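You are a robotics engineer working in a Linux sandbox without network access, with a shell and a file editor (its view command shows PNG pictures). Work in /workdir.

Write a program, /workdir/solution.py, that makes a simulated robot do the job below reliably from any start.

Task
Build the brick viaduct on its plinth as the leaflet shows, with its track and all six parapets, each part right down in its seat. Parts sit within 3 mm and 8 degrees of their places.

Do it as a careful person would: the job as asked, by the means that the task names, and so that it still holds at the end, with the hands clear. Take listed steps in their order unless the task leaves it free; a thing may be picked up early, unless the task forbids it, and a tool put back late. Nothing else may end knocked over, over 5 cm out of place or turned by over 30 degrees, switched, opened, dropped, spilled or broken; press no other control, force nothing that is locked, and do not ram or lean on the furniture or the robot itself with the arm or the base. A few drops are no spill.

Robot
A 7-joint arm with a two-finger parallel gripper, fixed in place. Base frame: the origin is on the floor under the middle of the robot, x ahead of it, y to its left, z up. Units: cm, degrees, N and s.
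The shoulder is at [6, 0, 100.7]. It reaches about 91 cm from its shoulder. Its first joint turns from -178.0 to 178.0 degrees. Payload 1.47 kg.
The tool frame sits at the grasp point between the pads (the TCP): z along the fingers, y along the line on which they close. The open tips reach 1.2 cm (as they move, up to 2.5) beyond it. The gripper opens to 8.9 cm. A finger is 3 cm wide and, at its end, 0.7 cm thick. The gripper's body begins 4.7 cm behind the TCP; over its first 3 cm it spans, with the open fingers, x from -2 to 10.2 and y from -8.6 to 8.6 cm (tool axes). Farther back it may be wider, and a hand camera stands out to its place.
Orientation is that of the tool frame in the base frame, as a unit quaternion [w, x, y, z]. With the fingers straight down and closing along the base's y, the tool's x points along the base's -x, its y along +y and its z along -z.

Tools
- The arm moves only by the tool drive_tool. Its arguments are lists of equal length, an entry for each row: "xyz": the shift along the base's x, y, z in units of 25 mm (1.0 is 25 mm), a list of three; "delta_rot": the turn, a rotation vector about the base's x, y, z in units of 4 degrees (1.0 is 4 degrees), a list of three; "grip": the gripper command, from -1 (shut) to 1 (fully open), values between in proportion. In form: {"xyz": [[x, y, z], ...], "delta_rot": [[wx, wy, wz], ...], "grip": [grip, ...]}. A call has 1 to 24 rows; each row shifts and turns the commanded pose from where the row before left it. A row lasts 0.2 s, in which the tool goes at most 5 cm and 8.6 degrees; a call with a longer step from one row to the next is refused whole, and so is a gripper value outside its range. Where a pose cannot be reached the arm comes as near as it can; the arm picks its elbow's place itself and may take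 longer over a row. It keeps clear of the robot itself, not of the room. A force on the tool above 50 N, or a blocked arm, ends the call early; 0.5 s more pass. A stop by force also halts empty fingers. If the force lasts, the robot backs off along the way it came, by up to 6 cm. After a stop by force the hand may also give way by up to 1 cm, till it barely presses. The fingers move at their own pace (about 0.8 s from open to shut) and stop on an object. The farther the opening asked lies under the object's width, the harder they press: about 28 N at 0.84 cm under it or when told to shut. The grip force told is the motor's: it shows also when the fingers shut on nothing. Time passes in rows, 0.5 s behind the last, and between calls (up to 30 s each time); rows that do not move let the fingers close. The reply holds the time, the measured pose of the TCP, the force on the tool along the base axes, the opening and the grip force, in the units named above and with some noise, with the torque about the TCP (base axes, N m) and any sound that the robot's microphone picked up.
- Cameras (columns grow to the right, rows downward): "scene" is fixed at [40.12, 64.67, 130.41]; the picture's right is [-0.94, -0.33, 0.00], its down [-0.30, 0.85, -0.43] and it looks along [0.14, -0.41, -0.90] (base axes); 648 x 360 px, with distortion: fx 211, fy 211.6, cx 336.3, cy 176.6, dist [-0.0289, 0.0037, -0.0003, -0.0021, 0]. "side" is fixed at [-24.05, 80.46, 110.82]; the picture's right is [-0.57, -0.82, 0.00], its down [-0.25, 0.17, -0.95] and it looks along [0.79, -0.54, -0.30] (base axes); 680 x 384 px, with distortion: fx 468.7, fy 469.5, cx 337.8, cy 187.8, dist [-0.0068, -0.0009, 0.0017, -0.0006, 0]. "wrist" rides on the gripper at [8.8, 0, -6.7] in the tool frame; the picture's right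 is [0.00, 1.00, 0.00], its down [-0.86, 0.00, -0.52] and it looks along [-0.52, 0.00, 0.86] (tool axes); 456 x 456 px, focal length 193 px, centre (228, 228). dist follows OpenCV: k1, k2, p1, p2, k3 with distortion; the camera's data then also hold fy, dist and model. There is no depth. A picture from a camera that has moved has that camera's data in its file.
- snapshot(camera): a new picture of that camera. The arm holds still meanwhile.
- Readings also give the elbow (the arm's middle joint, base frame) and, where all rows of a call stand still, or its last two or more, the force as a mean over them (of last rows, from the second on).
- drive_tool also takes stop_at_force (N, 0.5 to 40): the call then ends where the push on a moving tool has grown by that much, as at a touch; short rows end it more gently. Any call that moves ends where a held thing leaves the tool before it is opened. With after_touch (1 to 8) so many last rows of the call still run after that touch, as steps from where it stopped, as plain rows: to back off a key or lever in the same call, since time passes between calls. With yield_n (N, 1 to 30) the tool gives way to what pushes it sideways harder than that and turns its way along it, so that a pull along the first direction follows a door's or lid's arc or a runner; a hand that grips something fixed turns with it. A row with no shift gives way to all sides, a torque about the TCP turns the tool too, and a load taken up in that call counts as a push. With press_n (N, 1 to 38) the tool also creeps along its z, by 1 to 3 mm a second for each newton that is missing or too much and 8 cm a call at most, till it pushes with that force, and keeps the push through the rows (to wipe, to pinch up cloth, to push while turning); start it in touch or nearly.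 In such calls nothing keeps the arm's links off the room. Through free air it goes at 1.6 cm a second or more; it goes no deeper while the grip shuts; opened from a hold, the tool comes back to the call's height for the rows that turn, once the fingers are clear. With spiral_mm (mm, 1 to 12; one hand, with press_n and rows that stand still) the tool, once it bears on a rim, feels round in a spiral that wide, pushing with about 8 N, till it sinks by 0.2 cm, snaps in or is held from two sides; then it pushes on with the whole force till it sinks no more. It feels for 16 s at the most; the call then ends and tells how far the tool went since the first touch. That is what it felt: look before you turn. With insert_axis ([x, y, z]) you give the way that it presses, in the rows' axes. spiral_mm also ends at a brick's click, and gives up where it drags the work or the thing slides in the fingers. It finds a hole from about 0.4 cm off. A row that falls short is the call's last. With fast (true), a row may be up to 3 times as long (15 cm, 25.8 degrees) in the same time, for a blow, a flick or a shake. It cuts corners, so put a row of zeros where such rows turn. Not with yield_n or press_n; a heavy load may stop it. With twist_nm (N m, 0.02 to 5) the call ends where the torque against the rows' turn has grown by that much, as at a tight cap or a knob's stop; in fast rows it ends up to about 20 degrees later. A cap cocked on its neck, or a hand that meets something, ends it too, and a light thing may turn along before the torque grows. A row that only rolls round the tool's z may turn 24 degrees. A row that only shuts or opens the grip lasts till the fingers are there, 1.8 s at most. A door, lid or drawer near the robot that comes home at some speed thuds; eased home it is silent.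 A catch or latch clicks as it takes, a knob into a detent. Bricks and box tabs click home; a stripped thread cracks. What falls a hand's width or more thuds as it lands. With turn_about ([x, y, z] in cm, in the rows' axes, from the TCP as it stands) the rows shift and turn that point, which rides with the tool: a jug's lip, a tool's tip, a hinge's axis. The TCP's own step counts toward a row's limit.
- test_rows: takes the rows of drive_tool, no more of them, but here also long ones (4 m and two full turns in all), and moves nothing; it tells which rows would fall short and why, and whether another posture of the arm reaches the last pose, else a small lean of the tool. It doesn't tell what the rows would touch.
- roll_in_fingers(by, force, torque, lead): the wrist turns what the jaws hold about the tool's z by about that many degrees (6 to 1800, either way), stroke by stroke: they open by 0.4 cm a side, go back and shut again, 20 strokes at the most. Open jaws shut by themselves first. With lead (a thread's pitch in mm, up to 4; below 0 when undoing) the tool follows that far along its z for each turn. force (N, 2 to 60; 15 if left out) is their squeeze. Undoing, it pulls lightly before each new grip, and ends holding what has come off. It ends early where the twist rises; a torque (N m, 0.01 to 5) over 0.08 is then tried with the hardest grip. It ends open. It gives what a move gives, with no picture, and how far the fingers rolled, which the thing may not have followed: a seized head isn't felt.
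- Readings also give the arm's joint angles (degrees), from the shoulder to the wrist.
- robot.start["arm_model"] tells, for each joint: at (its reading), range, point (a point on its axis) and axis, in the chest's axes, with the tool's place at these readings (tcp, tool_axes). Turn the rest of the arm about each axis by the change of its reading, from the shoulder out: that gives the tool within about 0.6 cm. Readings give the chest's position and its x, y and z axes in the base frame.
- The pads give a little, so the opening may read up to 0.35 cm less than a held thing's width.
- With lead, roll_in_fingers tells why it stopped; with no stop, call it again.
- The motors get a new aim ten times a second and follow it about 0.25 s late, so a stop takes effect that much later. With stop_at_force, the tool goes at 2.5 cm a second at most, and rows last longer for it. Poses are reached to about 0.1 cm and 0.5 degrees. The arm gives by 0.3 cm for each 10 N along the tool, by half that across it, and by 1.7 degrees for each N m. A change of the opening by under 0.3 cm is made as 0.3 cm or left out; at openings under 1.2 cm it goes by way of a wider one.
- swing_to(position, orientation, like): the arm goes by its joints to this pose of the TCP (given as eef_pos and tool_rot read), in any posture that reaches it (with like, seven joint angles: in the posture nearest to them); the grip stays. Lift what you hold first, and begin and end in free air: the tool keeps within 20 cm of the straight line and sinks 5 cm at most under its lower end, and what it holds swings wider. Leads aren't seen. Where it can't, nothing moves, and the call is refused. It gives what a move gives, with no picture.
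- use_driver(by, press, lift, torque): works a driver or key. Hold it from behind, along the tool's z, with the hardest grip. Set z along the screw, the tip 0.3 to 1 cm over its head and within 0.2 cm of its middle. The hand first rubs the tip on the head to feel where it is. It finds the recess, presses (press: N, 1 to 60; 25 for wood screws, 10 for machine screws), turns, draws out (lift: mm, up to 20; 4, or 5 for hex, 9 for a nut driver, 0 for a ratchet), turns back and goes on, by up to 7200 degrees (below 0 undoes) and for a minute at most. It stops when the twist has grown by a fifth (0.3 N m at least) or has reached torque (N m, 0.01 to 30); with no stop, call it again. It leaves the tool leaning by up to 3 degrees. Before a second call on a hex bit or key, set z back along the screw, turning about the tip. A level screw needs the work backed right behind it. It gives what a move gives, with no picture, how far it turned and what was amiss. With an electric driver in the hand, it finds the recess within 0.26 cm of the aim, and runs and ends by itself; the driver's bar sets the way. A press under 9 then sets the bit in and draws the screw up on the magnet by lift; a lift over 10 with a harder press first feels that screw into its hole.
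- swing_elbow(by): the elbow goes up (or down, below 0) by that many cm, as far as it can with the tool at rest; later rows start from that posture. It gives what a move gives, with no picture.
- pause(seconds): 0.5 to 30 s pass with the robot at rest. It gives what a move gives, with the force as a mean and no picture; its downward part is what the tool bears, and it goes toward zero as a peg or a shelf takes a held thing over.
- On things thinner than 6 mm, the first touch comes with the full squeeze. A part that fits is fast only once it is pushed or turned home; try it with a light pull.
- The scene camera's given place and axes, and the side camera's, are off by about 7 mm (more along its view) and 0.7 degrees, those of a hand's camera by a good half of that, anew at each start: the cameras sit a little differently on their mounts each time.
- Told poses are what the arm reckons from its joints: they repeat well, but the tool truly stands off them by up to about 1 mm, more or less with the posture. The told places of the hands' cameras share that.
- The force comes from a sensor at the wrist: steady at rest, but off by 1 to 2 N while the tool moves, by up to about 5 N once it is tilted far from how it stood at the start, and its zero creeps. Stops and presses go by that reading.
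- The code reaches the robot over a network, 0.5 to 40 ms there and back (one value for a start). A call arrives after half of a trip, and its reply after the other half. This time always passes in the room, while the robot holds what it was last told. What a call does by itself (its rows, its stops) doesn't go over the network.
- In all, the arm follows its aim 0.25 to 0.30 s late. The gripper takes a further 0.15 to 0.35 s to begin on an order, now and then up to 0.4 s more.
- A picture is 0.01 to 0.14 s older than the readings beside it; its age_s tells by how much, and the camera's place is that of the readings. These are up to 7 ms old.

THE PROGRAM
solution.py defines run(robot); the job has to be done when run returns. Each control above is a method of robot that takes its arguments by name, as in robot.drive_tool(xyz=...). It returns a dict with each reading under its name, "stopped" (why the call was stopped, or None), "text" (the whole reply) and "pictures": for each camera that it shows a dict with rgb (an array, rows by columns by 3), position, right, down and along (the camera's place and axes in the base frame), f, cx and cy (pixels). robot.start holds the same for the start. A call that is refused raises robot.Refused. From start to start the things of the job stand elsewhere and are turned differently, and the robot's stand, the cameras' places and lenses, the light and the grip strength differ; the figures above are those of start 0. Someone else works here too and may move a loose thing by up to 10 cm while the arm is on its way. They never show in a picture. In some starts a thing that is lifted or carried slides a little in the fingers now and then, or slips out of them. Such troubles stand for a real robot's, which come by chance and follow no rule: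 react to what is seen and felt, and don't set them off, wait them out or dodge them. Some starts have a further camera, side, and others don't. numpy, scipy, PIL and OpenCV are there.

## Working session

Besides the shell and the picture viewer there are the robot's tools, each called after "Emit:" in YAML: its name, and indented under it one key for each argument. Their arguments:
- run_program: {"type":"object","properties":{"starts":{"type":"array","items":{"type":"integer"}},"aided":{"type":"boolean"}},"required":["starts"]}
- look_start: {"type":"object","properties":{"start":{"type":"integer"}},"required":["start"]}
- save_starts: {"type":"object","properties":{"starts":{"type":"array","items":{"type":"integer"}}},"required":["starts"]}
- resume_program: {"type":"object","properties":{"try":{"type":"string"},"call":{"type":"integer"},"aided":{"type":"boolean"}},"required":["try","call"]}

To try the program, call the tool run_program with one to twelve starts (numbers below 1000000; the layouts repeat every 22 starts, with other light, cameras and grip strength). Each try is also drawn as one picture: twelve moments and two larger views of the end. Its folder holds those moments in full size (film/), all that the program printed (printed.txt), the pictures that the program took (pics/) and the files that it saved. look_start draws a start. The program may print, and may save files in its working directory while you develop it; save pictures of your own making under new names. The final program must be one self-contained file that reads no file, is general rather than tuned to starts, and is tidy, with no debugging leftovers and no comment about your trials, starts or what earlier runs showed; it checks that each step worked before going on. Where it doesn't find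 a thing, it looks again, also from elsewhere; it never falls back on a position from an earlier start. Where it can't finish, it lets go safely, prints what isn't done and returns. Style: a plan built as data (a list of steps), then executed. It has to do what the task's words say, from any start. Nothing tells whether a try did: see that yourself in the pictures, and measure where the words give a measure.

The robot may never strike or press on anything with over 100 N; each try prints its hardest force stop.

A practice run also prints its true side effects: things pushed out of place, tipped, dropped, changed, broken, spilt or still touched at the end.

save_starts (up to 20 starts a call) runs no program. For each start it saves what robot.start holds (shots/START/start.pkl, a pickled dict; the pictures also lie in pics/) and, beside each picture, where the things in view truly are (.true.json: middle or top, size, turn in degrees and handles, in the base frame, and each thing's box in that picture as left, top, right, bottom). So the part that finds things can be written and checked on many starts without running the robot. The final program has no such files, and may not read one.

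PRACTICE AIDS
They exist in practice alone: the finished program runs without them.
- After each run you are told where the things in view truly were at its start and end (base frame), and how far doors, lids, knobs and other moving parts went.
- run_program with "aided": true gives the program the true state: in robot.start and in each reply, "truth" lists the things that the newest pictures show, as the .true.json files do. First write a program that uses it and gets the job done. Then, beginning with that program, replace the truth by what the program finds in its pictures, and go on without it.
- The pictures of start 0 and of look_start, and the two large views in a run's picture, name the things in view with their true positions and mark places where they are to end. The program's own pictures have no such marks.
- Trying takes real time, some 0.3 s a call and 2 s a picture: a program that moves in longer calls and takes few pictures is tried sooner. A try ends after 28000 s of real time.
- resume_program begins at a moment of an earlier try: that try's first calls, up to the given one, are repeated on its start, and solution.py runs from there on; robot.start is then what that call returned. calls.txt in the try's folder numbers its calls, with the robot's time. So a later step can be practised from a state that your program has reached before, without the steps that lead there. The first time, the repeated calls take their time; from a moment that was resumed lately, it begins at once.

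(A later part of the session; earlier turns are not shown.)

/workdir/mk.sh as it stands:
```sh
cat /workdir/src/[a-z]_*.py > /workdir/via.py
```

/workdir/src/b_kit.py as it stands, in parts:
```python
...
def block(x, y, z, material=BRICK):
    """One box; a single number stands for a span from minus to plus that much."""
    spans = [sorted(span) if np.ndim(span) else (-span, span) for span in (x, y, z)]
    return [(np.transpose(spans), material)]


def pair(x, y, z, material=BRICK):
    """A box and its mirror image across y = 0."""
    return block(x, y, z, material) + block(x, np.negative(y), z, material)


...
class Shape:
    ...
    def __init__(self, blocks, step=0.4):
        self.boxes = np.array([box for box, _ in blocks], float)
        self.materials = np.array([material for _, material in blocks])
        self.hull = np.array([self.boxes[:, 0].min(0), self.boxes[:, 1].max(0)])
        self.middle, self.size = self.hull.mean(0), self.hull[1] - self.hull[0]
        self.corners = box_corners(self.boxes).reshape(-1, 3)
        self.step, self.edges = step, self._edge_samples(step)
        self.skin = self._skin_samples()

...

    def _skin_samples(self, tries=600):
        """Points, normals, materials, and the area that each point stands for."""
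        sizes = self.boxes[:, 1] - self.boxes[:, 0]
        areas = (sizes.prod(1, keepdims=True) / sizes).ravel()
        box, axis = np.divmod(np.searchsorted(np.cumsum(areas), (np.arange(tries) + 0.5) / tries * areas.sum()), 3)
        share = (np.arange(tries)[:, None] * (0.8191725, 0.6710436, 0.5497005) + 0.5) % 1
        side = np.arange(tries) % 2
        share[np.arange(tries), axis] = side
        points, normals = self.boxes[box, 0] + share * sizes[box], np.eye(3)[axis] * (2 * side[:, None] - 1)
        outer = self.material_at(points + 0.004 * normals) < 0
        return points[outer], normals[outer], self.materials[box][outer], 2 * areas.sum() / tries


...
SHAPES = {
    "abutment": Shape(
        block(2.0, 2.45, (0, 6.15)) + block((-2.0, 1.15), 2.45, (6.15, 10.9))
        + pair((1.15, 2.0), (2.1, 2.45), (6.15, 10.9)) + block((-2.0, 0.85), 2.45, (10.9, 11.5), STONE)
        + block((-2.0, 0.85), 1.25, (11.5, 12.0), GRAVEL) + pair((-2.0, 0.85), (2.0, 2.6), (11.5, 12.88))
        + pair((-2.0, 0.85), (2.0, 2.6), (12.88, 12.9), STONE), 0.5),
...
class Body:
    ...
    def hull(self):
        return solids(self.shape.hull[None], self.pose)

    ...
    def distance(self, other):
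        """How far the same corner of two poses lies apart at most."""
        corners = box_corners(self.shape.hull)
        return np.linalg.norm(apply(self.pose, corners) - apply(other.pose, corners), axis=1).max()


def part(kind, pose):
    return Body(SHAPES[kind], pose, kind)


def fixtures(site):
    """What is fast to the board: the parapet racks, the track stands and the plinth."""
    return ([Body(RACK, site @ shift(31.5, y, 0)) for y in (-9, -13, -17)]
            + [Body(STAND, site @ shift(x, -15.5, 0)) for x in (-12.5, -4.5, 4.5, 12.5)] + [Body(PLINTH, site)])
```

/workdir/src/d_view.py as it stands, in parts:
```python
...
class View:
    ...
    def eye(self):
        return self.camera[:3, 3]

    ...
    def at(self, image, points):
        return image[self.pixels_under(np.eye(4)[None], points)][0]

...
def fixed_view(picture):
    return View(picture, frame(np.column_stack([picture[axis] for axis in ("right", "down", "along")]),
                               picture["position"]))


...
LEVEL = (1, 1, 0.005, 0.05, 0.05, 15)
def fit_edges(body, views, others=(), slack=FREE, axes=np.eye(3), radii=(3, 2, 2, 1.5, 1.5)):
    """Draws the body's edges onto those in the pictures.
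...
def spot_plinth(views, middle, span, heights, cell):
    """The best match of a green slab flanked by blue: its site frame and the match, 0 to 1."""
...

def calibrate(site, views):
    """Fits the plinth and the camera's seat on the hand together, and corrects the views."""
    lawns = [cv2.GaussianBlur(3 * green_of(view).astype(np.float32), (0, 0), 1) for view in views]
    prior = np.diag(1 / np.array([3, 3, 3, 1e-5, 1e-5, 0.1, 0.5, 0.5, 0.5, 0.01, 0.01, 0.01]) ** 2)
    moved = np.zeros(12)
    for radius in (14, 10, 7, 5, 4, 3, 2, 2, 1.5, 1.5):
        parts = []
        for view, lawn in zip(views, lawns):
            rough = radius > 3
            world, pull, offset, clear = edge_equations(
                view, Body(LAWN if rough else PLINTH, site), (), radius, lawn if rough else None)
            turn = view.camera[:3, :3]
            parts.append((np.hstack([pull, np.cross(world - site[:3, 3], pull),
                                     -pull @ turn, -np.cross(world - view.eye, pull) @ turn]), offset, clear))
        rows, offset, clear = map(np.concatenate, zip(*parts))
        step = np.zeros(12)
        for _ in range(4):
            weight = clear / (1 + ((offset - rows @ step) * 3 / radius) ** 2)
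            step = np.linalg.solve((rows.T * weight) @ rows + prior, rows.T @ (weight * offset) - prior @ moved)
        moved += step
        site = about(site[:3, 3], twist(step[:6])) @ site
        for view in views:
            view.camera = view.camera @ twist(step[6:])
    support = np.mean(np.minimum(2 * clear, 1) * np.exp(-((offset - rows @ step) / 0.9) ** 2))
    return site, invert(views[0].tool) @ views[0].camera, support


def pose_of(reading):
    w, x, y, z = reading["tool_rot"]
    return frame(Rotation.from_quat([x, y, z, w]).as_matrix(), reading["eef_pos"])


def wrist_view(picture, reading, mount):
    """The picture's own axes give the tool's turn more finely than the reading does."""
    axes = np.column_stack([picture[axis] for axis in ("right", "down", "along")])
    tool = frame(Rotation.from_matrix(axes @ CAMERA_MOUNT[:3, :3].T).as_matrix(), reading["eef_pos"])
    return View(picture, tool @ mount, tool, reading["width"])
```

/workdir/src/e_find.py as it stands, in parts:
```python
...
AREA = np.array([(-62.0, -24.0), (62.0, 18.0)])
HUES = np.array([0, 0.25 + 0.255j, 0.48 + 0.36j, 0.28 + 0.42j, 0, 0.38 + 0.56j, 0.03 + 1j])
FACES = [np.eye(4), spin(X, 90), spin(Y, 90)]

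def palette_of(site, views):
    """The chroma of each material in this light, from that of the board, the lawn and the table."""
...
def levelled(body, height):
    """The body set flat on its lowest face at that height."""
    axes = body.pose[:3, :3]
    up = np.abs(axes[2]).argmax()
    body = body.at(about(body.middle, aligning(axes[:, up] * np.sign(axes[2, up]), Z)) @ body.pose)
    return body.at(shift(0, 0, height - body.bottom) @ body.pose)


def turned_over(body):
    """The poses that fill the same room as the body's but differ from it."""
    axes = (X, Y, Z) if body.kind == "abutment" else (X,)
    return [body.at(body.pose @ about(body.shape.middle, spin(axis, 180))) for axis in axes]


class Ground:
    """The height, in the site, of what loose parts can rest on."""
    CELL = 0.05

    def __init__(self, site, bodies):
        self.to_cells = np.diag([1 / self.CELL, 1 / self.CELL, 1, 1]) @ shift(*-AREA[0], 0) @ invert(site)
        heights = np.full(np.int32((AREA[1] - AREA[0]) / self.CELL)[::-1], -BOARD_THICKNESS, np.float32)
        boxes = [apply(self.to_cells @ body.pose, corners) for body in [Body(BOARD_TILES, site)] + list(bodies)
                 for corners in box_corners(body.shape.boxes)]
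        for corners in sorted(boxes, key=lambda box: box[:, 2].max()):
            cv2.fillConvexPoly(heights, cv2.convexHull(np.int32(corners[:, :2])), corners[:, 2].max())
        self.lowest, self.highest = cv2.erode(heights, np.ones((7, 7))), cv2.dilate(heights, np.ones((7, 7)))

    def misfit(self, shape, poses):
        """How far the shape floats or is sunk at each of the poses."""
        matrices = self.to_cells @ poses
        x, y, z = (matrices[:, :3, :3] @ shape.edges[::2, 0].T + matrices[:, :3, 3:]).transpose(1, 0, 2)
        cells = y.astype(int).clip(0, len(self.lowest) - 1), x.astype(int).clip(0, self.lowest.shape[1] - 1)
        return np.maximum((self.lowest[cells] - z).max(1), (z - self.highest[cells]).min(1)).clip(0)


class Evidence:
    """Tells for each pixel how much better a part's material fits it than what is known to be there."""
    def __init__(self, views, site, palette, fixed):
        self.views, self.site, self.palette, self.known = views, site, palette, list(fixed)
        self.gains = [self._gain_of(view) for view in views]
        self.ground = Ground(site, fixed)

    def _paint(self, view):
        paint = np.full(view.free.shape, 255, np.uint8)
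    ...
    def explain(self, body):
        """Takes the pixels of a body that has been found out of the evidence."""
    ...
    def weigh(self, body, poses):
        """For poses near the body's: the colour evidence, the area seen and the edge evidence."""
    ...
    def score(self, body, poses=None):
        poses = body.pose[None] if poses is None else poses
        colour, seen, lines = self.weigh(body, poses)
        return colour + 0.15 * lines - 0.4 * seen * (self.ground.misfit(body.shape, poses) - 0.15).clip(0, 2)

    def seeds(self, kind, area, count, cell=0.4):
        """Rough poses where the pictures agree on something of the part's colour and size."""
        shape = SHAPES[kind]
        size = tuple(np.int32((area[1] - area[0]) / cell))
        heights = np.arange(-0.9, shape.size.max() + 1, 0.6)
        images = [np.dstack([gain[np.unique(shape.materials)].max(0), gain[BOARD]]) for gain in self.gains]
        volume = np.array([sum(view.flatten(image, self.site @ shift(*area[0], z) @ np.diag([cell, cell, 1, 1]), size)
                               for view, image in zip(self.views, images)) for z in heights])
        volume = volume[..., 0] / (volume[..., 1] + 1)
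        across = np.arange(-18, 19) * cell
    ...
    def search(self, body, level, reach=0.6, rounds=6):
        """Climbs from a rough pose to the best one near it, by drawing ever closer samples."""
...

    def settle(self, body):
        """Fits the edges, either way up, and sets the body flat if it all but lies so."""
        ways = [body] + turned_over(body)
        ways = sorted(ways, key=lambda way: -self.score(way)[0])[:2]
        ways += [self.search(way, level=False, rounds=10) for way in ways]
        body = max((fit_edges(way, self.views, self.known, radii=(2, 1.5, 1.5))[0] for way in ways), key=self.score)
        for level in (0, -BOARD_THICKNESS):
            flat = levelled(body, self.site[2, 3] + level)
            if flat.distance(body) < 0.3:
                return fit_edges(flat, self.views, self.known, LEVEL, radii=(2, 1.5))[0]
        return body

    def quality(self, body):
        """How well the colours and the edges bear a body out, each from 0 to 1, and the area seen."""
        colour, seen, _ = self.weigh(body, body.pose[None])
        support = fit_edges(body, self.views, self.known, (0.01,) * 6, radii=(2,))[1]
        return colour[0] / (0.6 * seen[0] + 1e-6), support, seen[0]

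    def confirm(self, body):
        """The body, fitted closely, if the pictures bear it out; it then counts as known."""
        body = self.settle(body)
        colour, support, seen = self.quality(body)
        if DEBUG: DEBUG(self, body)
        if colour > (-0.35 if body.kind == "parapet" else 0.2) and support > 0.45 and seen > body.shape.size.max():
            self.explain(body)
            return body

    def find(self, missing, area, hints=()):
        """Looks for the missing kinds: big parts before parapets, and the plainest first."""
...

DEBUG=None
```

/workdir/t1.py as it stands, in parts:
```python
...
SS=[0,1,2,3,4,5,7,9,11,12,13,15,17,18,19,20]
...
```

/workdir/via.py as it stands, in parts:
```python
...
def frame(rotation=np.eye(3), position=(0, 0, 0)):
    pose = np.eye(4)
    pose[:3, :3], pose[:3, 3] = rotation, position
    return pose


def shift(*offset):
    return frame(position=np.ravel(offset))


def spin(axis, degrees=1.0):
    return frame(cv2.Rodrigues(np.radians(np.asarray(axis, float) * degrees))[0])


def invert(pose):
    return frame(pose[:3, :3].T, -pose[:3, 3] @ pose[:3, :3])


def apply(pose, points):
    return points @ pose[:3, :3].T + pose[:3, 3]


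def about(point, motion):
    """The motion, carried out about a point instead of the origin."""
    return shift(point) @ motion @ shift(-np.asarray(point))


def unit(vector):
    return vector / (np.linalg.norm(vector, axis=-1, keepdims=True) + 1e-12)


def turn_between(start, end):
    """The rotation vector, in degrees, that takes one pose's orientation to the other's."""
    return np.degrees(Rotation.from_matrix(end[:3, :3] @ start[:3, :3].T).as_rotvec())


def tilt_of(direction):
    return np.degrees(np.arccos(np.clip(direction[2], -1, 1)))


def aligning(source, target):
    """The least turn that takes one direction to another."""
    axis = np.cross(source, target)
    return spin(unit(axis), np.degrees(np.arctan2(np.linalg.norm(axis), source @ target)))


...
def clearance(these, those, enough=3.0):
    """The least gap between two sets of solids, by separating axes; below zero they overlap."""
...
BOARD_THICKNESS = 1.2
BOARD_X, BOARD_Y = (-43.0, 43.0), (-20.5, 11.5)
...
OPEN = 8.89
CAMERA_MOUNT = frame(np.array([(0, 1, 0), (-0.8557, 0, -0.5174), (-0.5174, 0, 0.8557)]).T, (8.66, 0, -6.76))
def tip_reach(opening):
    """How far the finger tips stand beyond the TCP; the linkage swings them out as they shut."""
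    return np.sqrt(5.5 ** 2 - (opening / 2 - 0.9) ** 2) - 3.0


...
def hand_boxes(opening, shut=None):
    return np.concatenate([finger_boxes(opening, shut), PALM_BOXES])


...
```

```bash
cd /workdir; cat > src/f_arm.py <<'E'
# ------------------------------------------------------------------------------------- the arm

class Setback(Exception):
    """Something went otherwise than planned; the step has to begin again with a fresh look."""


class Arm:
    """The arm's kinematics, with the elbow up and in the arm's plane."""
    DRIVEN = [0, 1, 3, 4, 5, 6]

    def __init__(self, start):
        model, chest = start["arm_model"], frame(np.transpose(start["chest axes"]), start["chest position"])
        self.zero, self.limits = np.array(model["at"]), np.array(model["range"]) + (5, -5)
        self.limits[3] = 42, 158
        self.points, self.axes = apply(chest, np.array(model["point"])), np.array(model["axis"]) @ chest[:3, :3].T
        self.tool = chest @ frame(np.transpose(model["tool_axes"]), model["tcp"])

    def forward(self, angles):
        """The tool's pose, and each joint's place and axis."""
        pose, points, axes = np.eye(4), np.empty((7, 3)), np.empty((7, 3))
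        for joint, (point, axis, angle) in enumerate(zip(self.points, self.axes, angles - self.zero)):
            points[joint], axes[joint] = apply(pose, point), pose[:3, :3] @ axis
            turn = spin(axis, angle)
            turn[:3, 3] = point - turn[:3, :3] @ point
            pose = pose @ turn
        return pose @ self.tool, points, axes

    def solve(self, pose, near=None):
        """Joint angles for the pose, or None."""
        if near is None:
            x, y = (pose[:3, 3] - 25 * pose[:3, 2] - self.points[0])[:2]
            angles = np.array([np.degrees(np.arctan2(y, x)), 10, 0, 100, 0, 70, 0])
            tool, _, axes = self.forward(angles)
            angles[6] = turn_between(aligning(tool[:3, 2], pose[:3, 2]) @ tool, pose) @ pose[:3, 2] * (axes[6] @ tool[:3, 2])
        else:
            angles = np.array(near, float)
        for _ in range(25):
            tool, points, axes = self.forward(angles)
            error = np.r_[pose[:3, 3] - tool[:3, 3], 30 * cv2.Rodrigues(pose[:3, :3] @ tool[:3, :3].T)[0][:, 0]]
            if np.abs(error).max() < 0.03:
                angles[6] = (angles[6] + 180) % 360 - 180 if near is None else angles[6]
                return angles if ((angles > self.limits[:, 0]) & (angles < self.limits[:, 1])).all() else None
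            moves = np.hstack([np.cross(axes, tool[:3, 3] - points), 30 * axes])[self.DRIVEN]
            step = np.degrees(moves @ np.linalg.solve(moves.T @ moves + np.eye(6), error))
            angles[self.DRIVEN] += step * min(1, 25 / np.abs(step).max())
            angles[3] = min(angles[3], self.limits[3, 1] + 1)
        return None

    def strain(self, angles):
        """A cost for postures that are nearly stretched, folded or wound up."""
        return max(angles[3] - 145, 55 - angles[3], 20 - abs(angles[5]), abs(angles[6]) - 155, 0) / 15

    def forearm(self, angles):
        elbow, wrist = self.forward(angles)[1][3:5]
        reach = np.linalg.norm(wrist - elbow)
        return solids(np.array([[(-6, -6, 0), (6, 6, reach + 5)]]), shift(elbow) @ aligning(Z, unit(wrist - elbow)))

    def rise(self, pose, angles, height):
        """Poses and angles on a way straight up to that height, drawn in where the reach ends."""
        way = [(pose, angles)]
        while pose[2, 3] < height - 0.5:
            inward = unit((self.points[0] - pose[:3, 3]) * (1, 1, 0))
            for pull in (0, 0.7, 1.5, 3, -1.5):
                above = shift(pull * inward + min(3, height - pose[2, 3]) * Z) @ pose
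                if (solved := self.solve(above, angles)) is not None:
                    break
            else:
                break
            pose, angles = above, solved
            way.append((pose, angles))
        return way


def between(start, end, step=1.0):
    """Poses along the straight way from one pose to another, ends included."""
    move, turn = end[:3, 3] - start[:3, 3], turn_between(start, end)
    count = int(np.ceil(max(np.linalg.norm(move) / step, np.linalg.norm(turn) / 8, 1e-3)))
    return [shift(share * move) @ about(start[:3, 3], spin(turn, share)) @ start for share in np.linspace(0, 1, count + 1)]


class Hand:
    """Moves the hand, and keeps the commanded pose and what is held (as a body in the tool frame)."""

    def __init__(self, robot):
        self.robot, self.arm, self.reading = robot, Arm(robot.start), robot.start
        self.aim, self.order, self.held, self.held_width = self.pose, OPEN, None, 0.0

    @property
    def pose(self):
        return pose_of(self.reading)

    @property
    def angles(self):
        return np.array(self.reading["joint angles"])

    @property
    def load(self):
        return self.held.at(self.pose @ self.held.pose)

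    def solids(self, poses):
        rows = solids(hand_boxes(self.reading["width"]), poses)
        return rows if self.held is None else np.concatenate([rows, solids(self.held.shape.boxes, poses @ self.held.pose)])

    def _take(self, reading):
        self.reading = reading
        if self.held is not None and abs(reading["width"] - self.held_width) > 0.2 + 0.1 * self.held_width:
            self.held = None
            raise Setback("the part left the fingers")

    def _rows(self, rows, **options):
        reading = self.robot.drive_tool(xyz=[list(move / 2.5) for move, _ in rows],
                                        delta_rot=[list(turn / 4) for _, turn in rows],
                                        grip=[2 * self.order / OPEN - 1] * len(rows), **options)
        return reading

    def drive(self, *goals, step=4.0, touch=None):
        """Goes straight from pose to pose. With touch, it ends at that force, and tells whether it did."""
        way = [self.aim]
        for goal in goals:
            way += between(way[-1], goal, step)[1:]
        for first in range(0, len(way) - 1, 24):
            leg = way[first:first + 25]
            reading = self._rows([(b[:3, 3] - a[:3, 3], turn_between(a, b)) for a, b in itertools.pairwise(leg)],
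                                 **({"stop_at_force": touch} if touch else {}))
            self.aim, reached = leg[-1], pose_of(reading)
            if touch and reading["stopped"]:
                along = unit(leg[-1][:3, 3] - leg[0][:3, 3])
                self.aim = shift(along * (along @ (reached - self.aim)[:3, 3])) @ self.aim
            elif reading["stopped"] or np.linalg.norm((reached - self.aim)[:3, 3]) > 1:
                self.aim = reached
                self._take(reading)
                raise Setback("the hand fell short")
            self._take(reading)
            if reading["stopped"]:
                return True
        return False

    def nudge(self, *offset, **options):
        return self.drive(shift(*offset) @ self.aim, **options)

    def centre_on(self, goal):
        """Goes to a pose and takes out what the arm has missed it by."""
        self.drive(goal, step=2.0)
        miss = (goal - self.pose)[:3, 3]
        if np.linalg.norm(miss[:2]) > 0.06:
            self.nudge(miss)

    def grip(self, opening):
        self.order, self.held = float(np.clip(opening, 0, OPEN)), None
        self.reading = self._rows([(np.zeros(3), np.zeros(3))])

    def _swing(self, pose, angles):
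        x, y, z, w = Rotation.from_matrix(pose[:3, :3]).as_quat()
        try:
            reading = self.robot.swing_to(position=list(pose[:3, 3]), orientation=[w, x, y, z], like=list(angles))
        except self.robot.Refused:
            return False
        self.aim = pose_of(reading) if reading["stopped"] else pose
        self._take(reading)
        if reading["stopped"]:
            raise Setback("a swing was stopped")
        return True

    def travel(self, goal, obstacles):
        """Swings to a pose, rising first and sinking last no more than the obstacles need."""
        if (final := self.arm.solve(goal)) is None:
            raise Setback("a pose is out of reach")
        lowest = min(self.aim[2, 3], goal[2, 3])
        for height in lowest + np.arange(0, 37, 4):
            up, down = self.arm.rise(self.aim, self.angles, height), self.arm.rise(goal, final, height)
            start, end = up[-1][1], down[-1][1]
            count = int(np.abs(end - start).max() / 4) + 3
            arc = np.array([self.arm.forward(angles)[0] for angles in np.linspace(start, end, count)])
            needed = 2.0 if count > 8 else 1.2
            if clearance(self.solids(arc), obstacles) < needed:
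                continue
            if len(up) > 1:
                self.drive(*(pose for pose, _ in up[1:]), step=3.5)
            if self._swing(*down[-1]):
                if len(down) > 1:
                    self.drive(*(pose for pose, _ in down[-2::-1]), step=3.5)
                return
        raise Setback("there is no free way")

    def look(self, mount):
        return wrist_view(self.robot.snapshot(camera="wrist")["pictures"]["wrist"], self.reading, mount)

    def viewpoint(self, target, eye, obstacles):
        """The handiest tool pose that has the camera near the eye and the target clear of the fingers."""
        inward = unit((self.arm.points[0] - eye) * (1, 1, 0))
        for offset in (0, 3 * inward, -4 * inward, 6 * inward + 2 * Z, 5 * Z, 10 * inward + 3 * Z, 15 * inward + 3 * Z):
            options = []
            for heading, tilt in itertools.product(range(0, 360, 20), (0, 12, 24, 36, 48)):
                turn = spin(Z, heading) @ spin(X, 180) @ spin(Y, tilt)
                pose = shift(eye + offset - apply(turn, CAMERA_MOUNT[:3, 3])) @ turn
                x, y, z = apply(invert(pose @ CAMERA_MOUNT), target)
                aside, below = np.degrees(np.arctan2((x, y), z))
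                if abs(aside) < 22 and -30 < below < 2:
                    roll = np.linalg.norm(turn_between(self.aim, pose))
                    options.append((abs(aside) / 15 + abs(below + 12) / 15 + tilt / 40 + roll / 70, pose))
            for _, pose in sorted(options, key=lambda option: option[0]):
                if clearance(self.solids(pose), obstacles) > 2.2 and (angles := self.arm.solve(pose)) is not None:
                    if self.arm.strain(angles) < 0.8:
                        return pose
        return None


E
cat > src/g_world.py <<'E'
# ---------------------------------------------------------------------------- what stands where

SURROUNDINGS = np.array([box for box, _ in block(BOARD_X, BOARD_Y, (-5, 0)) + block(90, (-25, 70), (-9, -BOARD_THICKNESS))])
LEAFLET, LEAFLET_POSE = np.array([[(-22, 0, 0), (23, 12, 34)]]), shift(0, 14.5, -BOARD_THICKNESS) @ spin(X, -30)
UNSEEN = np.array([box for box, _ in block((-62, -17), (-24, 18), (0, 13)) + block((17, 62), (-24, 18), (0, 9))])


class World:
    """The site, the loose parts and the seated ones, as the hand camera has seen them."""

    def __init__(self, hand, kinds):
        self.hand, self.kinds = hand, kinds
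        self.site, self.mount, self.palette = None, CAMERA_MOUNT, None
        self.loose, self.seated, self.surveyed = [], {}, False

    def fixed(self):
        return fixtures(self.site) + list(self.seated.values())

    def missing(self):
        kinds = list(self.kinds)
        for body in self.loose + list(self.seated.values()) + [self.hand.held] * (self.hand.held is not None):
            kinds.remove(body.kind)
        return kinds

    def obstacles(self, without=None):
        rows = [solids(SURROUNDINGS, self.site), solids(LEAFLET, self.site @ LEAFLET_POSE)]
        rows += [body.solids() for body in self.fixed()] + [body.hull() for body in self.loose if body is not without]
        return np.concatenate(rows + [solids(UNSEEN, self.site)] * (not self.surveyed))

    def views_of(self, target, distance, bearings, slant=27):
        """Pictures of a place from these bearings in the site, each that many degrees from overhead."""
        views, obstacles = [], self.obstacles()
        for bearing in bearings:
            direction = self.site[:3, :3] @ apply(spin(Z, bearing) @ spin(Y, slant), Z)
            pose = self.hand.viewpoint(target, target + distance * direction, obstacles)
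            if pose is not None:
                self.hand.travel(pose, obstacles)
                views.append(self.hand.look(self.mount))
        return views

    def views_at(self, x, y, distance, bearings):
        return self.views_of(apply(self.site, np.array([x, y, 1.0])), distance, bearings)

    def locate(self):
        """Finds the plinth: roughly from the room's cameras, then from the hand, all round if need be."""
        pictures = self.hand.robot.start["pictures"]
        guesses = [spot_plinth([fixed_view(pictures[name])], (40, 0), 75, range(65, 92, 3), 1.25)[0]
                   for name in ("scene", "side") if name in pictures]
        guesses += [spin(Z, bearing) @ shift(58, 0, guesses[0][2, 3]) @ spin(Z, -90) for bearing in (0, 45, -45)]
        for self.site in guesses:
            views = self.views_at(0, 0, 34, (-90, 180, 0))
            if len(views) < 2:
                continue
            site, match = spot_plinth(views, self.site[:2, 3], 32, self.site[2, 3] + np.arange(-5, 6, 1.0), 0.6)
            if match > 0.6:
                self.site, self.mount, support = calibrate(site, views)
                if support > 0.4:
                    return views
        raise Setback("the plinth is not to be seen")

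    def feel_board(self):
        """Touches the board with the shut fingers, which tells its height better than pictures do."""
        self.hand.grip(0)
        above = self.site @ shift(3, -9.5, 2.5 + tip_reach(0)) @ spin(Z, -90) @ spin(X, 180)
        self.hand.travel(above if self.hand.arm.solve(above) is not None else above @ spin(Z, 90), self.obstacles())
        self.hand.nudge(0, 0, -1.5)
        touched = self.hand.nudge(0, 0, -1.8, step=0.15, touch=2.5)
        height = self.hand.pose[2, 3] - tip_reach(0)
        self.hand.nudge(0, 0, 3)
        self.hand.grip(OPEN)
        return height if touched and abs(height - self.site[2, 3]) < 0.6 else self.site[2, 3]

    def tour(self, turn=0):
        views = []
        for x in (36, 0, -36):
            bearings = (-90, 90) if x == 0 else (-90, -20, 50, 130, 200)
            views += self.views_at(x, -8 if x == 0 else -5, 29, np.add(bearings, turn))
        return views

    def explore(self):
        """Finds the board, sets the hand camera by it and finds the parts."""
        views = self.locate()
        height = self.feel_board()
        views += self.tour()
        self.site, self.mount, _ = calibrate(self.site, views, height)
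        self.palette = palette_of(self.site, views)
        self.review(views, AREA)
        self.surveyed = True

    def survey(self, turn):
        """Looks over the whole table anew."""
        self.hand.grip(OPEN)
        self.review(self.tour(turn), AREA)

    def review(self, views, area, suspect=None):
        """Checks the loose parts against the pictures and looks in the area for those that are gone."""
        evidence = Evidence(views, self.site, self.palette, self.fixed())
        before, self.loose = self.loose, []
        for body in sorted(before, key=lambda body: -body.shape.size.prod()):
            colour, support, seen = evidence.quality(body)
            if body is suspect or (seen > 1.5 * body.shape.size.prod() ** (2 / 3) and not plausible(body, colour, support)):
                body = evidence.confirm(body)
            else:
                evidence.explain(body)
            self.loose += [body] * (body is not None)
        slots = [part("parapet", self.site @ shift(x, y, 0.3)) for x in (25.6, 37.4) for y in (-9, -13, -17)]
        self.loose += evidence.find(self.missing(), area, slots)

    def inspect(self, body, bearings):
        """Looks closely at a loose part; returns it as now seen, or whichever of its kind is nearest."""
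        self.hand.grip(OPEN)
        views = self.views_of(body.middle, 17 + body.shape.size.max() / 3, bearings)
        middle = apply(invert(self.site), body.middle)[:2]
        self.review(views, np.clip([middle - 16, middle + 16], *AREA), body)
        near = [other for other in self.loose if other.kind == body.kind]
        nearest = min(near, key=lambda other: np.linalg.norm(other.middle - body.middle), default=None)
        if nearest is None or np.linalg.norm(nearest.middle - body.middle) > 1.5:
            raise Setback(f"a {body.kind} is not where it was")
        return nearest


E
python - <<'E'
p='/workdir/src/d_view.py'; s=open(p).read()
s=s.replace('''def calibrate(site, views):
    """Fits the plinth and the camera's seat on the hand together, and corrects the views."""''','''def calibrate(site, views, height=None):
    """Fits the plinth and the camera's seat on the hand together, and corrects the views."""
    if height is not None:
        site = shift(0, 0, height - site[2, 3]) @ site''')
s=s.replace("np.array([3, 3, 3, 1e-5, 1e-5, 0.1, 0.5, 0.5, 0.5, 0.01, 0.01, 0.01])","np.array([3, 3, 3 if height is None else 1e-4, 1e-5, 1e-5, 0.1] + [0.5] * 3 + [0.01] * 3)")
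open(p,'w').write(s)
p='/workdir/src/e_find.py'; s=open(p).read()
s=s.replace('''class Ground:''','''def plausible(body, colour, support):
    """A parapet's thin sides take on the colour of what is near them."""
    return colour > (-0.35 if body.kind == "parapet" else 0.2) and support > 0.45


class Ground:''')
s=s.replace('''colour > (-0.35 if body.kind == "parapet" else 0.2) and support > 0.45 and seen''','''plausible(body, colour, support) and seen''')
a=s.index("    def settle("); b=s.index("    def quality(")
s=s[:a]+'''    def settle(self, body):
        """Fits the edges, either way up, and flat on whatever it may stand on if that fits as well."""
        ways = sorted([body] + turned_over(body), key=lambda way: -self.score(way)[0])[:2]
        ways += [self.search(way, level=False, rounds=10) for way in ways]
        fits = [fit_edges(way, self.views, self.known, radii=(2, 1.5, 1.5)) for way in ways]
        for way, level in itertools.product([way for way, _ in fits], LEVELS):
            flat = levelled(way, self.site[2, 3] + level)
            if flat.distance(way) < 0.9 and self.ground.misfit(flat.shape, flat.pose[None])[0] < 0.06:
                flat, support = fit_edges(flat, self.views, self.known, LEVEL, radii=(2, 1.5, 1.5))
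                fits.append((flat, support + 0.04))

        def merit(fit):
            colour, seen, _ = self.weigh(fit[0], fit[0].pose[None])
            misfit = self.ground.misfit(body.shape, fit[0].pose[None])[0]
            return fit[1] + 0.5 * colour[0] / (seen[0] + 1e-6) - 0.5 * max(misfit - 0.12, 0)
        return max(fits, key=merit)[0]

'''+s[b:]
s=s.replace("FACES = [","LEVELS = (-BOARD_THICKNESS, 0.0, 0.3, 0.7, 2.2)\nFACES = [")
s=s.replace("\nDEBUG=None\n","\nDEBUG=None\n\n")
open(p,'w').write(s)
E
sh mk.sh; (python t7.py 0,1,3,4 AB > o1.txt & python t7.py 13,17,18,19 AB > o2.txt; wait); cat o1.txt o2.txt | sed 's/ views//; s/  / /g'
```

```text
0 A 7 12.0 s; found 7 of 7: abu 0.79/0.63 | dec 0.81/0.74 | dec 0.82/0.80 | abu 0.77/0.63 | dec 0.86/0.80 | pie 0.77/0.75 | pie 0.74/0.71 | 
0 B 7 11.9 s; found 9 of 9: arc 0.89/0.72 | arc 0.83/0.72 | arc 0.89/0.74 | par 0.46/0.72 | par 0.29/0.69 | par(28,-7,0.8) t0 !6.7 y-6 t0 0.52/0.83 | par(26,-9,1.2) t3 !4.0 y0 t3 0.12/0.78 | par(26,-13,1.7) t3 !0.6 y0 t3 -0.02/0.68 | par -0.06/0.89 | 
1 A 7 9.8 s; found 7 of 7: dec 0.80/0.80 | dec 0.84/0.83 | abu 0.75/0.71 | abu 0.73/0.69 | pie 0.83/0.76 | pie 0.70/0.76 | dec 0.81/0.79 | 
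1 B 7 12.0 s; found 9 of 9: arc 0.89/0.86 | arc 0.85/0.85 | arc 0.78/0.82 | par(45,-3,-0.2) t91 !9.4 y27 t36 0.77/0.61 | par 0.76/0.67 | par 0.00/0.92 | par(26,-9,1.2) t0 !4.0 y0 t0 0.00/0.89 | par -0.02/0.85 | par -0.11/0.93 | 
3 A 5 7.3 s; found 6 of 7: dec 0.80/0.82 | abu 0.72/0.68 | dec 0.82/0.80 | pie(-53,-14,-0.2) t89 !28.4 y16 t89 0.77/0.46 | dec 0.76/0.82 | pie 0.56/0.81 | 
3 B 7 13.5 s; found 9 of 9: arc 0.87/0.79 | arc 0.87/0.79 | arc 0.78/0.82 | par 0.40/0.80 | par(37,-9,1.1) t0 !4.0 y0 t0 0.07/0.83 | par 0.02/0.85 | par(26,-9,1.2) t0 !4.0 y0 t0 0.06/0.87 | par 0.04/0.86 | par 0.06/0.94 | 
4 A 6 7.6 s; found 7 of 7: abu 0.69/0.53 | dec 0.87/0.76 | dec 0.84/0.66 | abu 0.75/0.66 | dec 0.85/0.66 | pie 0.71/0.66 | pie 0.68/0.73 | 
4 B 7 13.8 s; found 9 of 9: arc 0.86/0.75 | arc 0.86/0.78 | arc 0.77/0.76 | par 0.51/0.78 | par(37,-11,0.3) t89 !10.5 y-83 t89 0.80/0.62 | par 0.78/0.50 | par(25,-3,0.9) t3 !10.2 y-80 t3 0.38/0.86 | par(26,-13,1.6) t0 !0.4 y0 t0 0.08/0.66 | par -0.08/0.85 | 
13 A 6 8.7 s; found 7 of 7: dec 0.78/0.87 | dec 0.79/0.88 | abu 0.68/0.72 | pie 0.68/0.81 | abu 0.69/0.66 | dec 0.81/0.80 | pie 0.59/0.79 | 
13 B 7 14.2 s; found 9 of 9: arc 0.88/0.85 | arc 0.79/0.84 | arc 0.82/0.86 | par(39,-6,0.8) t0 !7.0 y23 t0 0.45/0.87 | par 0.39/0.86 | par 0.78/0.58 | par -0.02/0.91 | par(26,-9,1.2) t0 !8.1 y0 t0 -0.01/0.87 | par -0.05/0.89 | 
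17 A 7 9.7 s; found 7 of 7: dec 0.84/0.78 | dec 0.81/0.74 | dec 0.85/0.74 | abu 0.67/0.65 | pie 0.70/0.73 | abu 0.66/0.66 | pie 0.64/0.70 | 
17 B 7 12.4 s; found 9 of 9: arc 0.86/0.83 | arc 0.85/0.80 | arc 0.78/0.79 | par 0.28/0.87 | par(44,-10,0.6) t15 !7.3 y14 t15 0.54/0.80 | par -0.04/0.74 | par -0.05/0.90 | par(26,-9,1.2) t0 !3.9 y0 t0 -0.05/0.82 | par -0.06/0.69 | 
18 A 7 9.9 s; found 7 of 7: dec 0.86/0.67 | dec 0.75/0.70 | abu 0.76/0.55 | abu 0.75/0.60 | dec 0.85/0.79 | pie 0.71/0.71 | pie 0.73/0.62 | 
18 B 7 12.3 s; found 9 of 9: arc 0.89/0.76 | arc 0.75/0.71 | arc 0.89/0.73 | par 0.82/0.54 | par 0.38/0.77 | par(24,1,0.9) t5 !13.9 y-83 t5 0.36/0.72 | par(45,-7,0.5) t13 !5.6 y-52 t-75 0.36/0.68 | par(38,-13,1.6) t0 !0.4 y0 t0 -0.03/0.76 | par(26,-17,1.5) t0 !0.3 y0 t0 -0.02/0.83 | 
19 A 7 10.5 s; found 7 of 7: abu 0.69/0.58 | dec 0.86/0.74 | abu 0.77/0.57 | dec 0.84/0.76 | pie 0.64/0.61 | dec 0.87/0.75 | pie 0.75/0.64 | 
19 B 7 11.9 s; found 9 of 9: arc 0.84/0.74 | arc 0.76/0.73 | arc 0.80/0.78 | par(46,-3,-0.2) t103 !0.1 y0 t8 0.75/0.57 | par(46,-16,-0.4) t0 !8.9 y64 t0 0.47/0.81 | par 0.03/0.77 | par 0.02/0.85 | par(26,-9,1.2) t0 !4.0 y0 t0 0.03/0.82 | par 0.03/0.78 | 
```

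```bash
cd /workdir; python - <<'E'
p='/workdir/src/e_find.py'; s=open(p).read()
s=s.replace('''                fits.append((flat, support + 0.04))
''','''                fits.append((flat, support + 0.04))
        for slot in self.slots:
            if body.kind == "parapet" and abs(body.pose[2, 2]) > 0.9 and np.linalg.norm(slot.middle - body.middle) < 1:
                flat, support = fit_edges(slot, self.views, self.known, np.multiply(LEVEL, 0.1), radii=(2, 1.5))
                fits.append((flat, support + 0.2))
''')
s=s.replace('''        self.ground = Ground(site, fixed)
''','''        self.ground = Ground(site, fixed)
        self.slots = [part("parapet", site @ shift(x, y, 0.3)) for x in (25.6, 37.4) for y in (-9, -13, -17)]
''')
s=s.replace("LEVELS = (-BOARD_THICKNESS, 0.0, 0.3, 0.7, 2.2)","LEVELS = (-BOARD_THICKNESS, 0.0, 0.7, 2.2)")
a=s.index("    def confirm("); b=s.index("DEBUG=None")
s=s[:a]+'''    def confirm(self, *rivals):
        """The best of these readings of one thing, if the pictures bear it out; it then counts as known."""
        body = max(map(self.settle, rivals), key=self.score)
        colour, support, seen = self.quality(body)
        if DEBUG: DEBUG(self, body)
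        if plausible(body, colour, support) and seen > body.shape.size.max():
            self.explain(body)
            return body
        return None

    def find(self, missing, area):
        """Looks for the missing kinds: big parts before parapets, and the plainest first."""
        found = []
        for group in ([kind for kind in missing if kind != "parapet"], [kind for kind in missing if kind == "parapet"]):
            wanted = None
            while group and len(group) != wanted:
                wanted = len(group)
                rough = [self.search(seed, level=True) for kind in sorted(set(group))
                         for seed in self.seeds(kind, area, group.count(kind) + 1)] + self.slots
                while rough := [body for body in rough if body.kind in group
                                and all(clearance(body.hull(), other.hull()) > -0.4 for other in found)]:
                    scores, rough = zip(*sorted(((self.score(body)[0], body) for body in rough), key=lambda pair: -pair[0]))
                    if scores[0] < 0:
                        break
                    rivals = [rough[0]] + [body for score, body in zip(scores[1:], rough[1:]) if score > 0.4 * scores[0]
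                                           and clearance(body.hull(), rough[0].hull()) < -0.4][:3]
                    rough = [body for body in rough if body not in rivals]
                    if body := self.confirm(*rivals):
                        found.append(body)
                        group.remove(body.kind)
        return found

'''+s[b:]
open(p,'w').write(s)
p='/workdir/src/g_world.py'; s=open(p).read()
s=s.replace('''        slots = [part("parapet", self.site @ shift(x, y, 0.3)) for x in (25.6, 37.4) for y in (-9, -13, -17)]
''','').replace("area, slots)","area)")
open(p,'w').write(s)
E
sed -i "s/F=E.find(miss,np.array(area,float),.*/F=E.find(miss,np.array(area,float))/" t7.py
cat > src/h_plan.py <<'E'
# ------------------------------------------------------------------------------ choosing a grasp

Grasp = namedtuple("Grasp", "pose width square cost")
Transfer = namedtuple("Transfer", "body grasp opening goal seats cost")
STAND_OFF = 4.0
WIDEST = 7.5


def turns_to_upright(kind, up):
    """How many quarter turns in the fingers bring a part upright when that axis of it points up."""
    closable = np.eye(3)[SHAPES[kind].size < WIDEST]
    reached, turns = [up], 0
    while not any(direction[2] > 0.9 for direction in reached):
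        reached = [sign * np.cross(axis, direction) for direction in reached for axis in closable for sign in (1, -1)
                   if abs(axis @ direction) < 0.1]
        turns += 1
    return turns


def up_axis(body, leave_out=None):
    """The part's own axis, with its sign, that points up the most."""
    up = body.pose[2, :3] * (np.arange(3) != leave_out)
    return np.sign(up) * (np.abs(up) == np.abs(up).max())


def pad_contact(shape, tool):
    """Where the pads of a tool at this pose in the part's frame meet it: ends along y, area and middle."""
    points, _, _, area = shape.fine_skin
    x, y, z = apply(invert(tool), points).T
    under = (np.abs(x) < 1.3) & (z < 0) & (z > -2.8)
    if under.sum() < 10:
        return 0.0, 0.0, 0.0, shape.middle
    low, high = y[under].min(), y[under].max()
    sides = under & (y < low + 0.06), under & (y > high - 0.06)
    return low, high, area * min(side.sum() for side in sides), sum(points[side].mean(0) for side in sides) / 2


def grasps_of(body):
    """Ways to hold a part from above, as tool poses in its frame; square ones lie flat on its faces."""
    shape, grasps = body.shape, []
    for axis in range(3):
        if shape.size[axis] > WIDEST or abs(body.pose[2, axis]) > 0.72:
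            continue
        across, up = np.eye(3)[axis], up_axis(body, axis)
        along = np.cross(across, up)
        height, length = shape.size @ np.abs(up), shape.size @ np.abs(along)
        lean = np.degrees(np.arctan2(body.pose[2, :3] @ across, body.pose[2, :3] @ up))
        deepest = height - min(0.2, 0.25 * height)
        depths = {min(depth, deepest) for depth in ((0.45, 0.65, 1.0, 1.5) if height < 3 else (1.4, 2.2, 3.2, 4.2))}
        for roll, tilt, offset, depth in itertools.product(
                (0, lean / 2, lean) if abs(lean) > 8 else (0,), (0, 10, -10, 20, -20, 32, -32, 45, -45, 60, -60),
                (0, 0.18, -0.18, 0.33, -0.33), depths):
            turn = spin(along, -roll)[:3, :3]
            approach, closing = turn @ apply(spin(across, tilt), -up), turn @ across
            sunk = depth - 1.5 * abs(np.sin(np.radians(tilt)))
            tip = shape.middle + offset * length * along + turn @ up * (height / 2 - sunk)
            tip += along * (approach @ along) * min(1.2, depth / 2)
            tool = frame(np.column_stack([np.cross(closing, approach), closing, approach]), tip)
            low, high, area, middle = pad_contact(shape, tool)
            if area < 0.25 if roll == 0 else high - low < 0.9 * shape.size[axis] * np.cos(np.radians(roll)):
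                continue
            tool = tool @ shift(0, (low + high) / 2, -tip_reach(high - low))
            cost = 0.7 / np.sqrt(max(area, 0.15)) + 0.35 * abs((middle - shape.middle) @ along)
            grasps += [Grasp(tool @ spin(Z, side), high - low, roll == 0, cost) for side in (0, 180)]
    return grasps


def slant_cost(tool):
    return (tilt_of(-tool[:3, 2]) / 35) ** 2


class Planner:
    """Chooses how to take a part and where to put it: in its seat if it can, else nearer to that."""

    def __init__(self, world):
        self.world, self.arm = world, world.hand.arm
        self.failed = []

    def reach_cost(self, tool, obstacles, lift):
        """The cost of a pose and of the ways to it and from it, or None."""
        angles = self.arm.solve(tool)
        if angles is None or any(self.arm.solve(pose, angles) is None
                                 for pose in (tool @ shift(0, 0, -STAND_OFF), shift(0, 0, lift) @ tool)):
            return None
        return self.arm.strain(angles) if clearance(self.arm.forearm(angles), obstacles) > 1 else None

    def room(self, tool, width, obstacles, sides):
        """The widest of the openings that leaves the hand room on its way in, and a cost for tightness."""
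        for side in sides:
            opening = max(width + 2 * side, 1.3)
            gap = clearance(solids(hand_boxes(opening, width), np.array([tool @ shift(0, 0, -back) for back in (0, 2, 4)])),
                            obstacles, 0.5)
            if gap > 0.1 and opening < OPEN:
                return opening, 1.5 * (0.5 - gap) + 0.8 * (sides[0] - side)
        return None, None

    def picks(self, body, grasps, extra_cost):
        """The grasps that can be had on the part as it lies, cheapest first, with opening and cost."""
        obstacles, own = self.world.obstacles(without=body), body.solids()
        costs = [grasp.cost + slant_cost(body.pose @ grasp.pose) + extra_cost(grasp) for grasp in grasps]
        for index in np.argsort(costs):
            if np.isinf(costs[index]):
                return
            grasp = grasps[index]
            tool = body.pose @ grasp.pose
            opening, tightness = self.room(tool, grasp.width, obstacles, (0.9, 0.6, 0.35))
            if opening is None or clearance(solids(hand_boxes(grasp.width + 0.4), tool), own) < 0.1:
                continue
            if (strain := self.reach_cost(tool, obstacles, 5)) is not None:
                again = sum(np.abs(tool - pose).max() < 0.6 for pose in self.failed)
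                yield grasp, opening, costs[index], tightness + strain + 1.5 * again

    def to_seat(self, body, seat, proud):
        """The best transfer of an upright part into its seat, where it may be let go that much proud."""
        if up_axis(body)[2] < 1:
            return None
        obstacles, best = self.world.obstacles(without=body), None
        goals = [seat] if body.kind == "abutment" else [seat, seat @ spin(Z, 180)]

        def at_seat(grasp):
            tool = seat @ grasp.pose
            return slant_cost(tool) if grasp.square and tilt_of(-tool[:3, 2]) < 40 else np.inf

        for grasp, opening, base, extra in self.picks(body, grasps_of(body), at_seat):
            if best and base > best.cost:
                break
            for goal in goals:
                tool = shift(0, 0, proud) @ goal @ grasp.pose
                release, tightness = self.room(tool, grasp.width, obstacles, (0.4,))
                if release and (strain := self.reach_cost(tool, obstacles, 7)) is not None:
                    roll = np.linalg.norm(turn_between(body.pose, goal)) / 400
                    if not best or base + extra + tightness + strain + roll < best.cost:
                        best = Transfer(body, grasp, opening, goal, True, base + extra + tightness + strain + roll)
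        return best

    def free_spots(self, body, count=4):
        """Roomy places on the board at a handy reach."""
        obstacles, spots = self.world.obstacles(without=body)[len(SURROUNDINGS):], []
        for x, y in itertools.product(range(-36, 37, 3), np.arange(-14.5, 6, 2.5)):
            place = self.world.site @ shift(x, y, 0)
            gaps = [clearance(solids(np.array([[(-0.1, -0.1, low), (0.1, 0.1, 15)]]), place), obstacles, enough)
                    for low, enough in ((0.1, 8), (3, 14))]
            if gaps[0] > 3:
                reach = np.linalg.norm((place[:3, 3] - self.arm.points[0])[:2])
                spots.append((abs(reach - 52) / 4 - sum(gaps) + np.linalg.norm(place[:3, 3] - body.middle) / 40, place))
        chosen = []
        for _, place in sorted(spots, key=lambda spot: spot[0]):
            if len(chosen) < count and all(np.linalg.norm((place - other)[:3, 3]) > 7 for other in chosen):
                chosen.append(place)
        return chosen

    def to_board(self, body, turn_up=True):
        """The best transfer to a free place on the board, a quarter turn nearer to upright if it can be."""
        obstacles, spots, best = self.world.obstacles(without=body), self.free_spots(body), None
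        now = turns_to_upright(body.kind, up_axis(body))
        faces = [(up, turns_to_upright(body.kind, up)) for up in np.vstack([np.eye(3), -np.eye(3)])]
        faces = [(up, 0 if turns < now or turns == 0 else 9) for up, turns in faces if turns <= now]

        def rests(grasp):
            """How the part can be stood in this grasp, each with its cost."""
            if not grasp.square:
                return [(9, frame(body.pose[:3, :3]))]
            turns = [(cost, aligning(up, Z) if up[2] > -0.5 else spin(X, 180)) for up, cost in faces
                     if abs(up @ grasp.pose[:3, 1]) < 0.1 and up @ grasp.pose[:3, 2] < -0.25]
            return sorted(((cost * turn_up + 0.6 * slant_cost(turn @ grasp.pose), turn) for cost, turn in turns),
                          key=lambda rest: rest[0])

        picks = self.picks(body, grasps_of(body), lambda grasp: (rests(grasp) + [(np.inf,)])[0][0])
        for grasp, opening, base, extra in itertools.islice(picks, 25):
            if best and base > best.cost - 0.3:
                break
            for (rank, spot), yaw in itertools.product(enumerate(spots), range(0, 360, 45)):
                cost = base + extra + 0.3 * rank
                if best and cost > best.cost:
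                    break
                stood = body.at(spot @ spin(Z, yaw) @ rests(grasp)[0][1] @ shift(-body.shape.middle))
                stood = stood.at(shift(0, 0, spot[2, 3] - stood.bottom) @ stood.pose)
                tool = stood.pose @ grasp.pose
                release, tightness = self.room(tool, grasp.width, obstacles, (0.6,))
                if not release or clearance(stood.hull(), obstacles[len(SURROUNDINGS):]) < 1.5:
                    continue
                if (strain := self.reach_cost(tool, obstacles, 4)) is not None:
                    cost += tightness + strain + 0.5 * abs(self.bearing(tool) @ tool[:3, 1])
                    if not best or cost < best.cost:
                        best = Transfer(body, grasp, opening, stood.pose, False, cost)
        return best

    def bearing(self, pose):
        return unit((pose[:3, 3] - self.arm.points[0]) * (1, 1, 0))

    def choose(self, body, seat, proud):
        """Straight into the seat, unless a stop on the board makes for a much better hold."""
        direct = self.to_seat(body, seat, proud)
        if direct and direct.cost < 6:
            return direct
        staged = self.to_board(body)
        return staged if staged and (not direct or staged.cost + 4 < direct.cost) else direct


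E
python - <<'E'
p='/workdir/src/b_kit.py'; s=open(p).read()
s=s.replace("self.skin = self._skin_samples()","self.skin, self.fine_skin = self._skin_samples(600), self._skin_samples(6000)").replace("tries=600","tries")
open(p,'w').write(s)
E
sh mk.sh; cat > t11.py <<'E'
from t4 import *
import os
KINDS=['abutment']*2+['pier']*2+['arch']*3+['deck']*3+['track']*2+['parapet']*6
class R: pass
def world(s):
    V,site=views(s); r=R(); r.start=load(s)[1]; h=Hand(r); w=World(h,KINDS); w.site=site; w.surveyed=True
    f=f'm/found{s}.pkl'
    if not os.path.exists(f):
        w.palette=palette_of(site,V); t=time.time(); w.review(V,AREA); print('found',len(w.loose),round(time.time()-t)); pickle.dump([(b.kind,b.pose) for b in w.loose],open(f,'wb'))
    w.loose=[part(k,p) for k,p in pickle.load(open(f,'rb'))]
    return w
SEATS=[('abutment',-14.5,0,1.4,0),('abutment',14.5,0,1.4,180),('pier',-4.5,0,1.4,0),('pier',4.5,0,1.4,0)]+[('arch',x,0,7.55,0) for x in(-9,0,9)]+[('deck',x,0,11.95,0) for x in(-9,0,9)]+[('track',x,0,12.83,0) for x in(-6.8,6.8)]+[('parapet',x,y,12.75,0) for y in(2.3,-2.3) for x in(-9,0,9)]
if __name__=='__main__':
  for s in (map(int,sys.argv[1].split(',')) if sys.argv[1]!='all' else SS):
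    w=world(s); P=Planner(w); o=[]; t0=time.time()
    for i,(k,x,y,z,a) in enumerate(SEATS):
        seat=w.site@shift(x,y,z)@spin(Z,a); c=[b for b in w.loose if b.kind==k]
        if not c: o.append('NONE'); continue
        pl=[(P.choose(b,seat,.25*(k=='track')),b) for b in c]; t,b=min(pl,key=lambda a:a[0].cost+5*(not a[0].seats) if a[0] else 99)
        n='%s(%.0f,%.0f)'%(k[:3],*apply(invert(w.site),b.middle)[:2]); txt=''
        for _ in range(4):
            if not t: txt+=' FAIL'; break
            tool=b.pose@t.grasp.pose
            if t.cost>3 or not t.seats or len(sys.argv)>2: txt+=' [%.1f w%.1f o%.1f t%d>%d%s]'%(t.cost,t.grasp.width,t.opening,tilt_of(-tool[:3,2]),tilt_of(-(t.goal@t.grasp.pose)[:3,2]),'' if t.grasp.square else ' rough')+(' z%.2f'%(apply(t.grasp.pose,Z*tip_reach(t.grasp.width))[2]) if len(sys.argv)>2 else '')
            if t.seats: break
            w.loose.remove(b); b=b.at(t.goal); b=levelled(b,w.site[2,3]); w.loose.append(b); txt+='>(%.0f,%.0f)'%tuple(apply(invert(w.site),b.middle)[:2]); t=P.choose(b,seat,.25*(k=='track'))
        w.loose.remove(b); w.seated[i]=b.at(seat)
        if txt: o.append(n+txt)
    print(s,round(time.time()-t0),'s',' | '.join(o))
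E
(python t11.py 5 v > o1.txt 2>&1 & python t11.py 1 > o2.txt 2>&1; wait); cat o1.txt o2.txt
```

```text
found 18 65
5 39 s abu(-23,-5) [0.4 w3.1 o5.0 t0>0] z8.70 | abu(-30,6) [0.9 w5.2 o7.0 t0>0] z10.70 | pie(-35,-3) [0.3 w0.5 o2.3 t0>0] z7.70 | pie(-37,8) [0.5 w0.5 o2.3 t0>0] z7.70 | arc(32,-2) [0.6 w4.0 o5.8 t9>9] z2.86 | arc(26,7) [0.7 w4.0 o5.8 t9>9] z2.86 | arc(47,-7) FAIL | dec(-40,-17) [0.8 w5.6 o7.4 t0>0] z0.55 | dec(-30,-14) [0.9 w5.6 o7.4 t0>0] z0.55 | dec(-22,-14) [1.1 w5.6 o7.4 t10>9] z0.81 | tra(-4,15) FAIL | tra(16,16) FAIL | par(26,-13) [0.8 w0.6 o2.4 t0>0] z1.25 | par(26,-17) [0.8 w0.6 o2.4 t0>0] z1.25 | par(26,-9) [0.8 w0.6 o2.4 t0>0] z1.25 | par(37,-17) [0.8 w0.6 o2.4 t0>0] z1.25 | par(37,-9) [1.2 w0.6 o2.4 t9>9] z1.31 | par(41,1) FAIL
found 18 61
1 25 s pie(-50,-5) [3.2 w2.0 o3.8 t31>58]>(-27,1) | arc(26,6) [3.5 w4.0 o5.8 t31>32]>(-33,6) | arc(37,6) FAIL | tra(13,14) FAIL | tra(-8,15) FAIL | par(45,-3) FAIL | par(39,-11) FAIL
```

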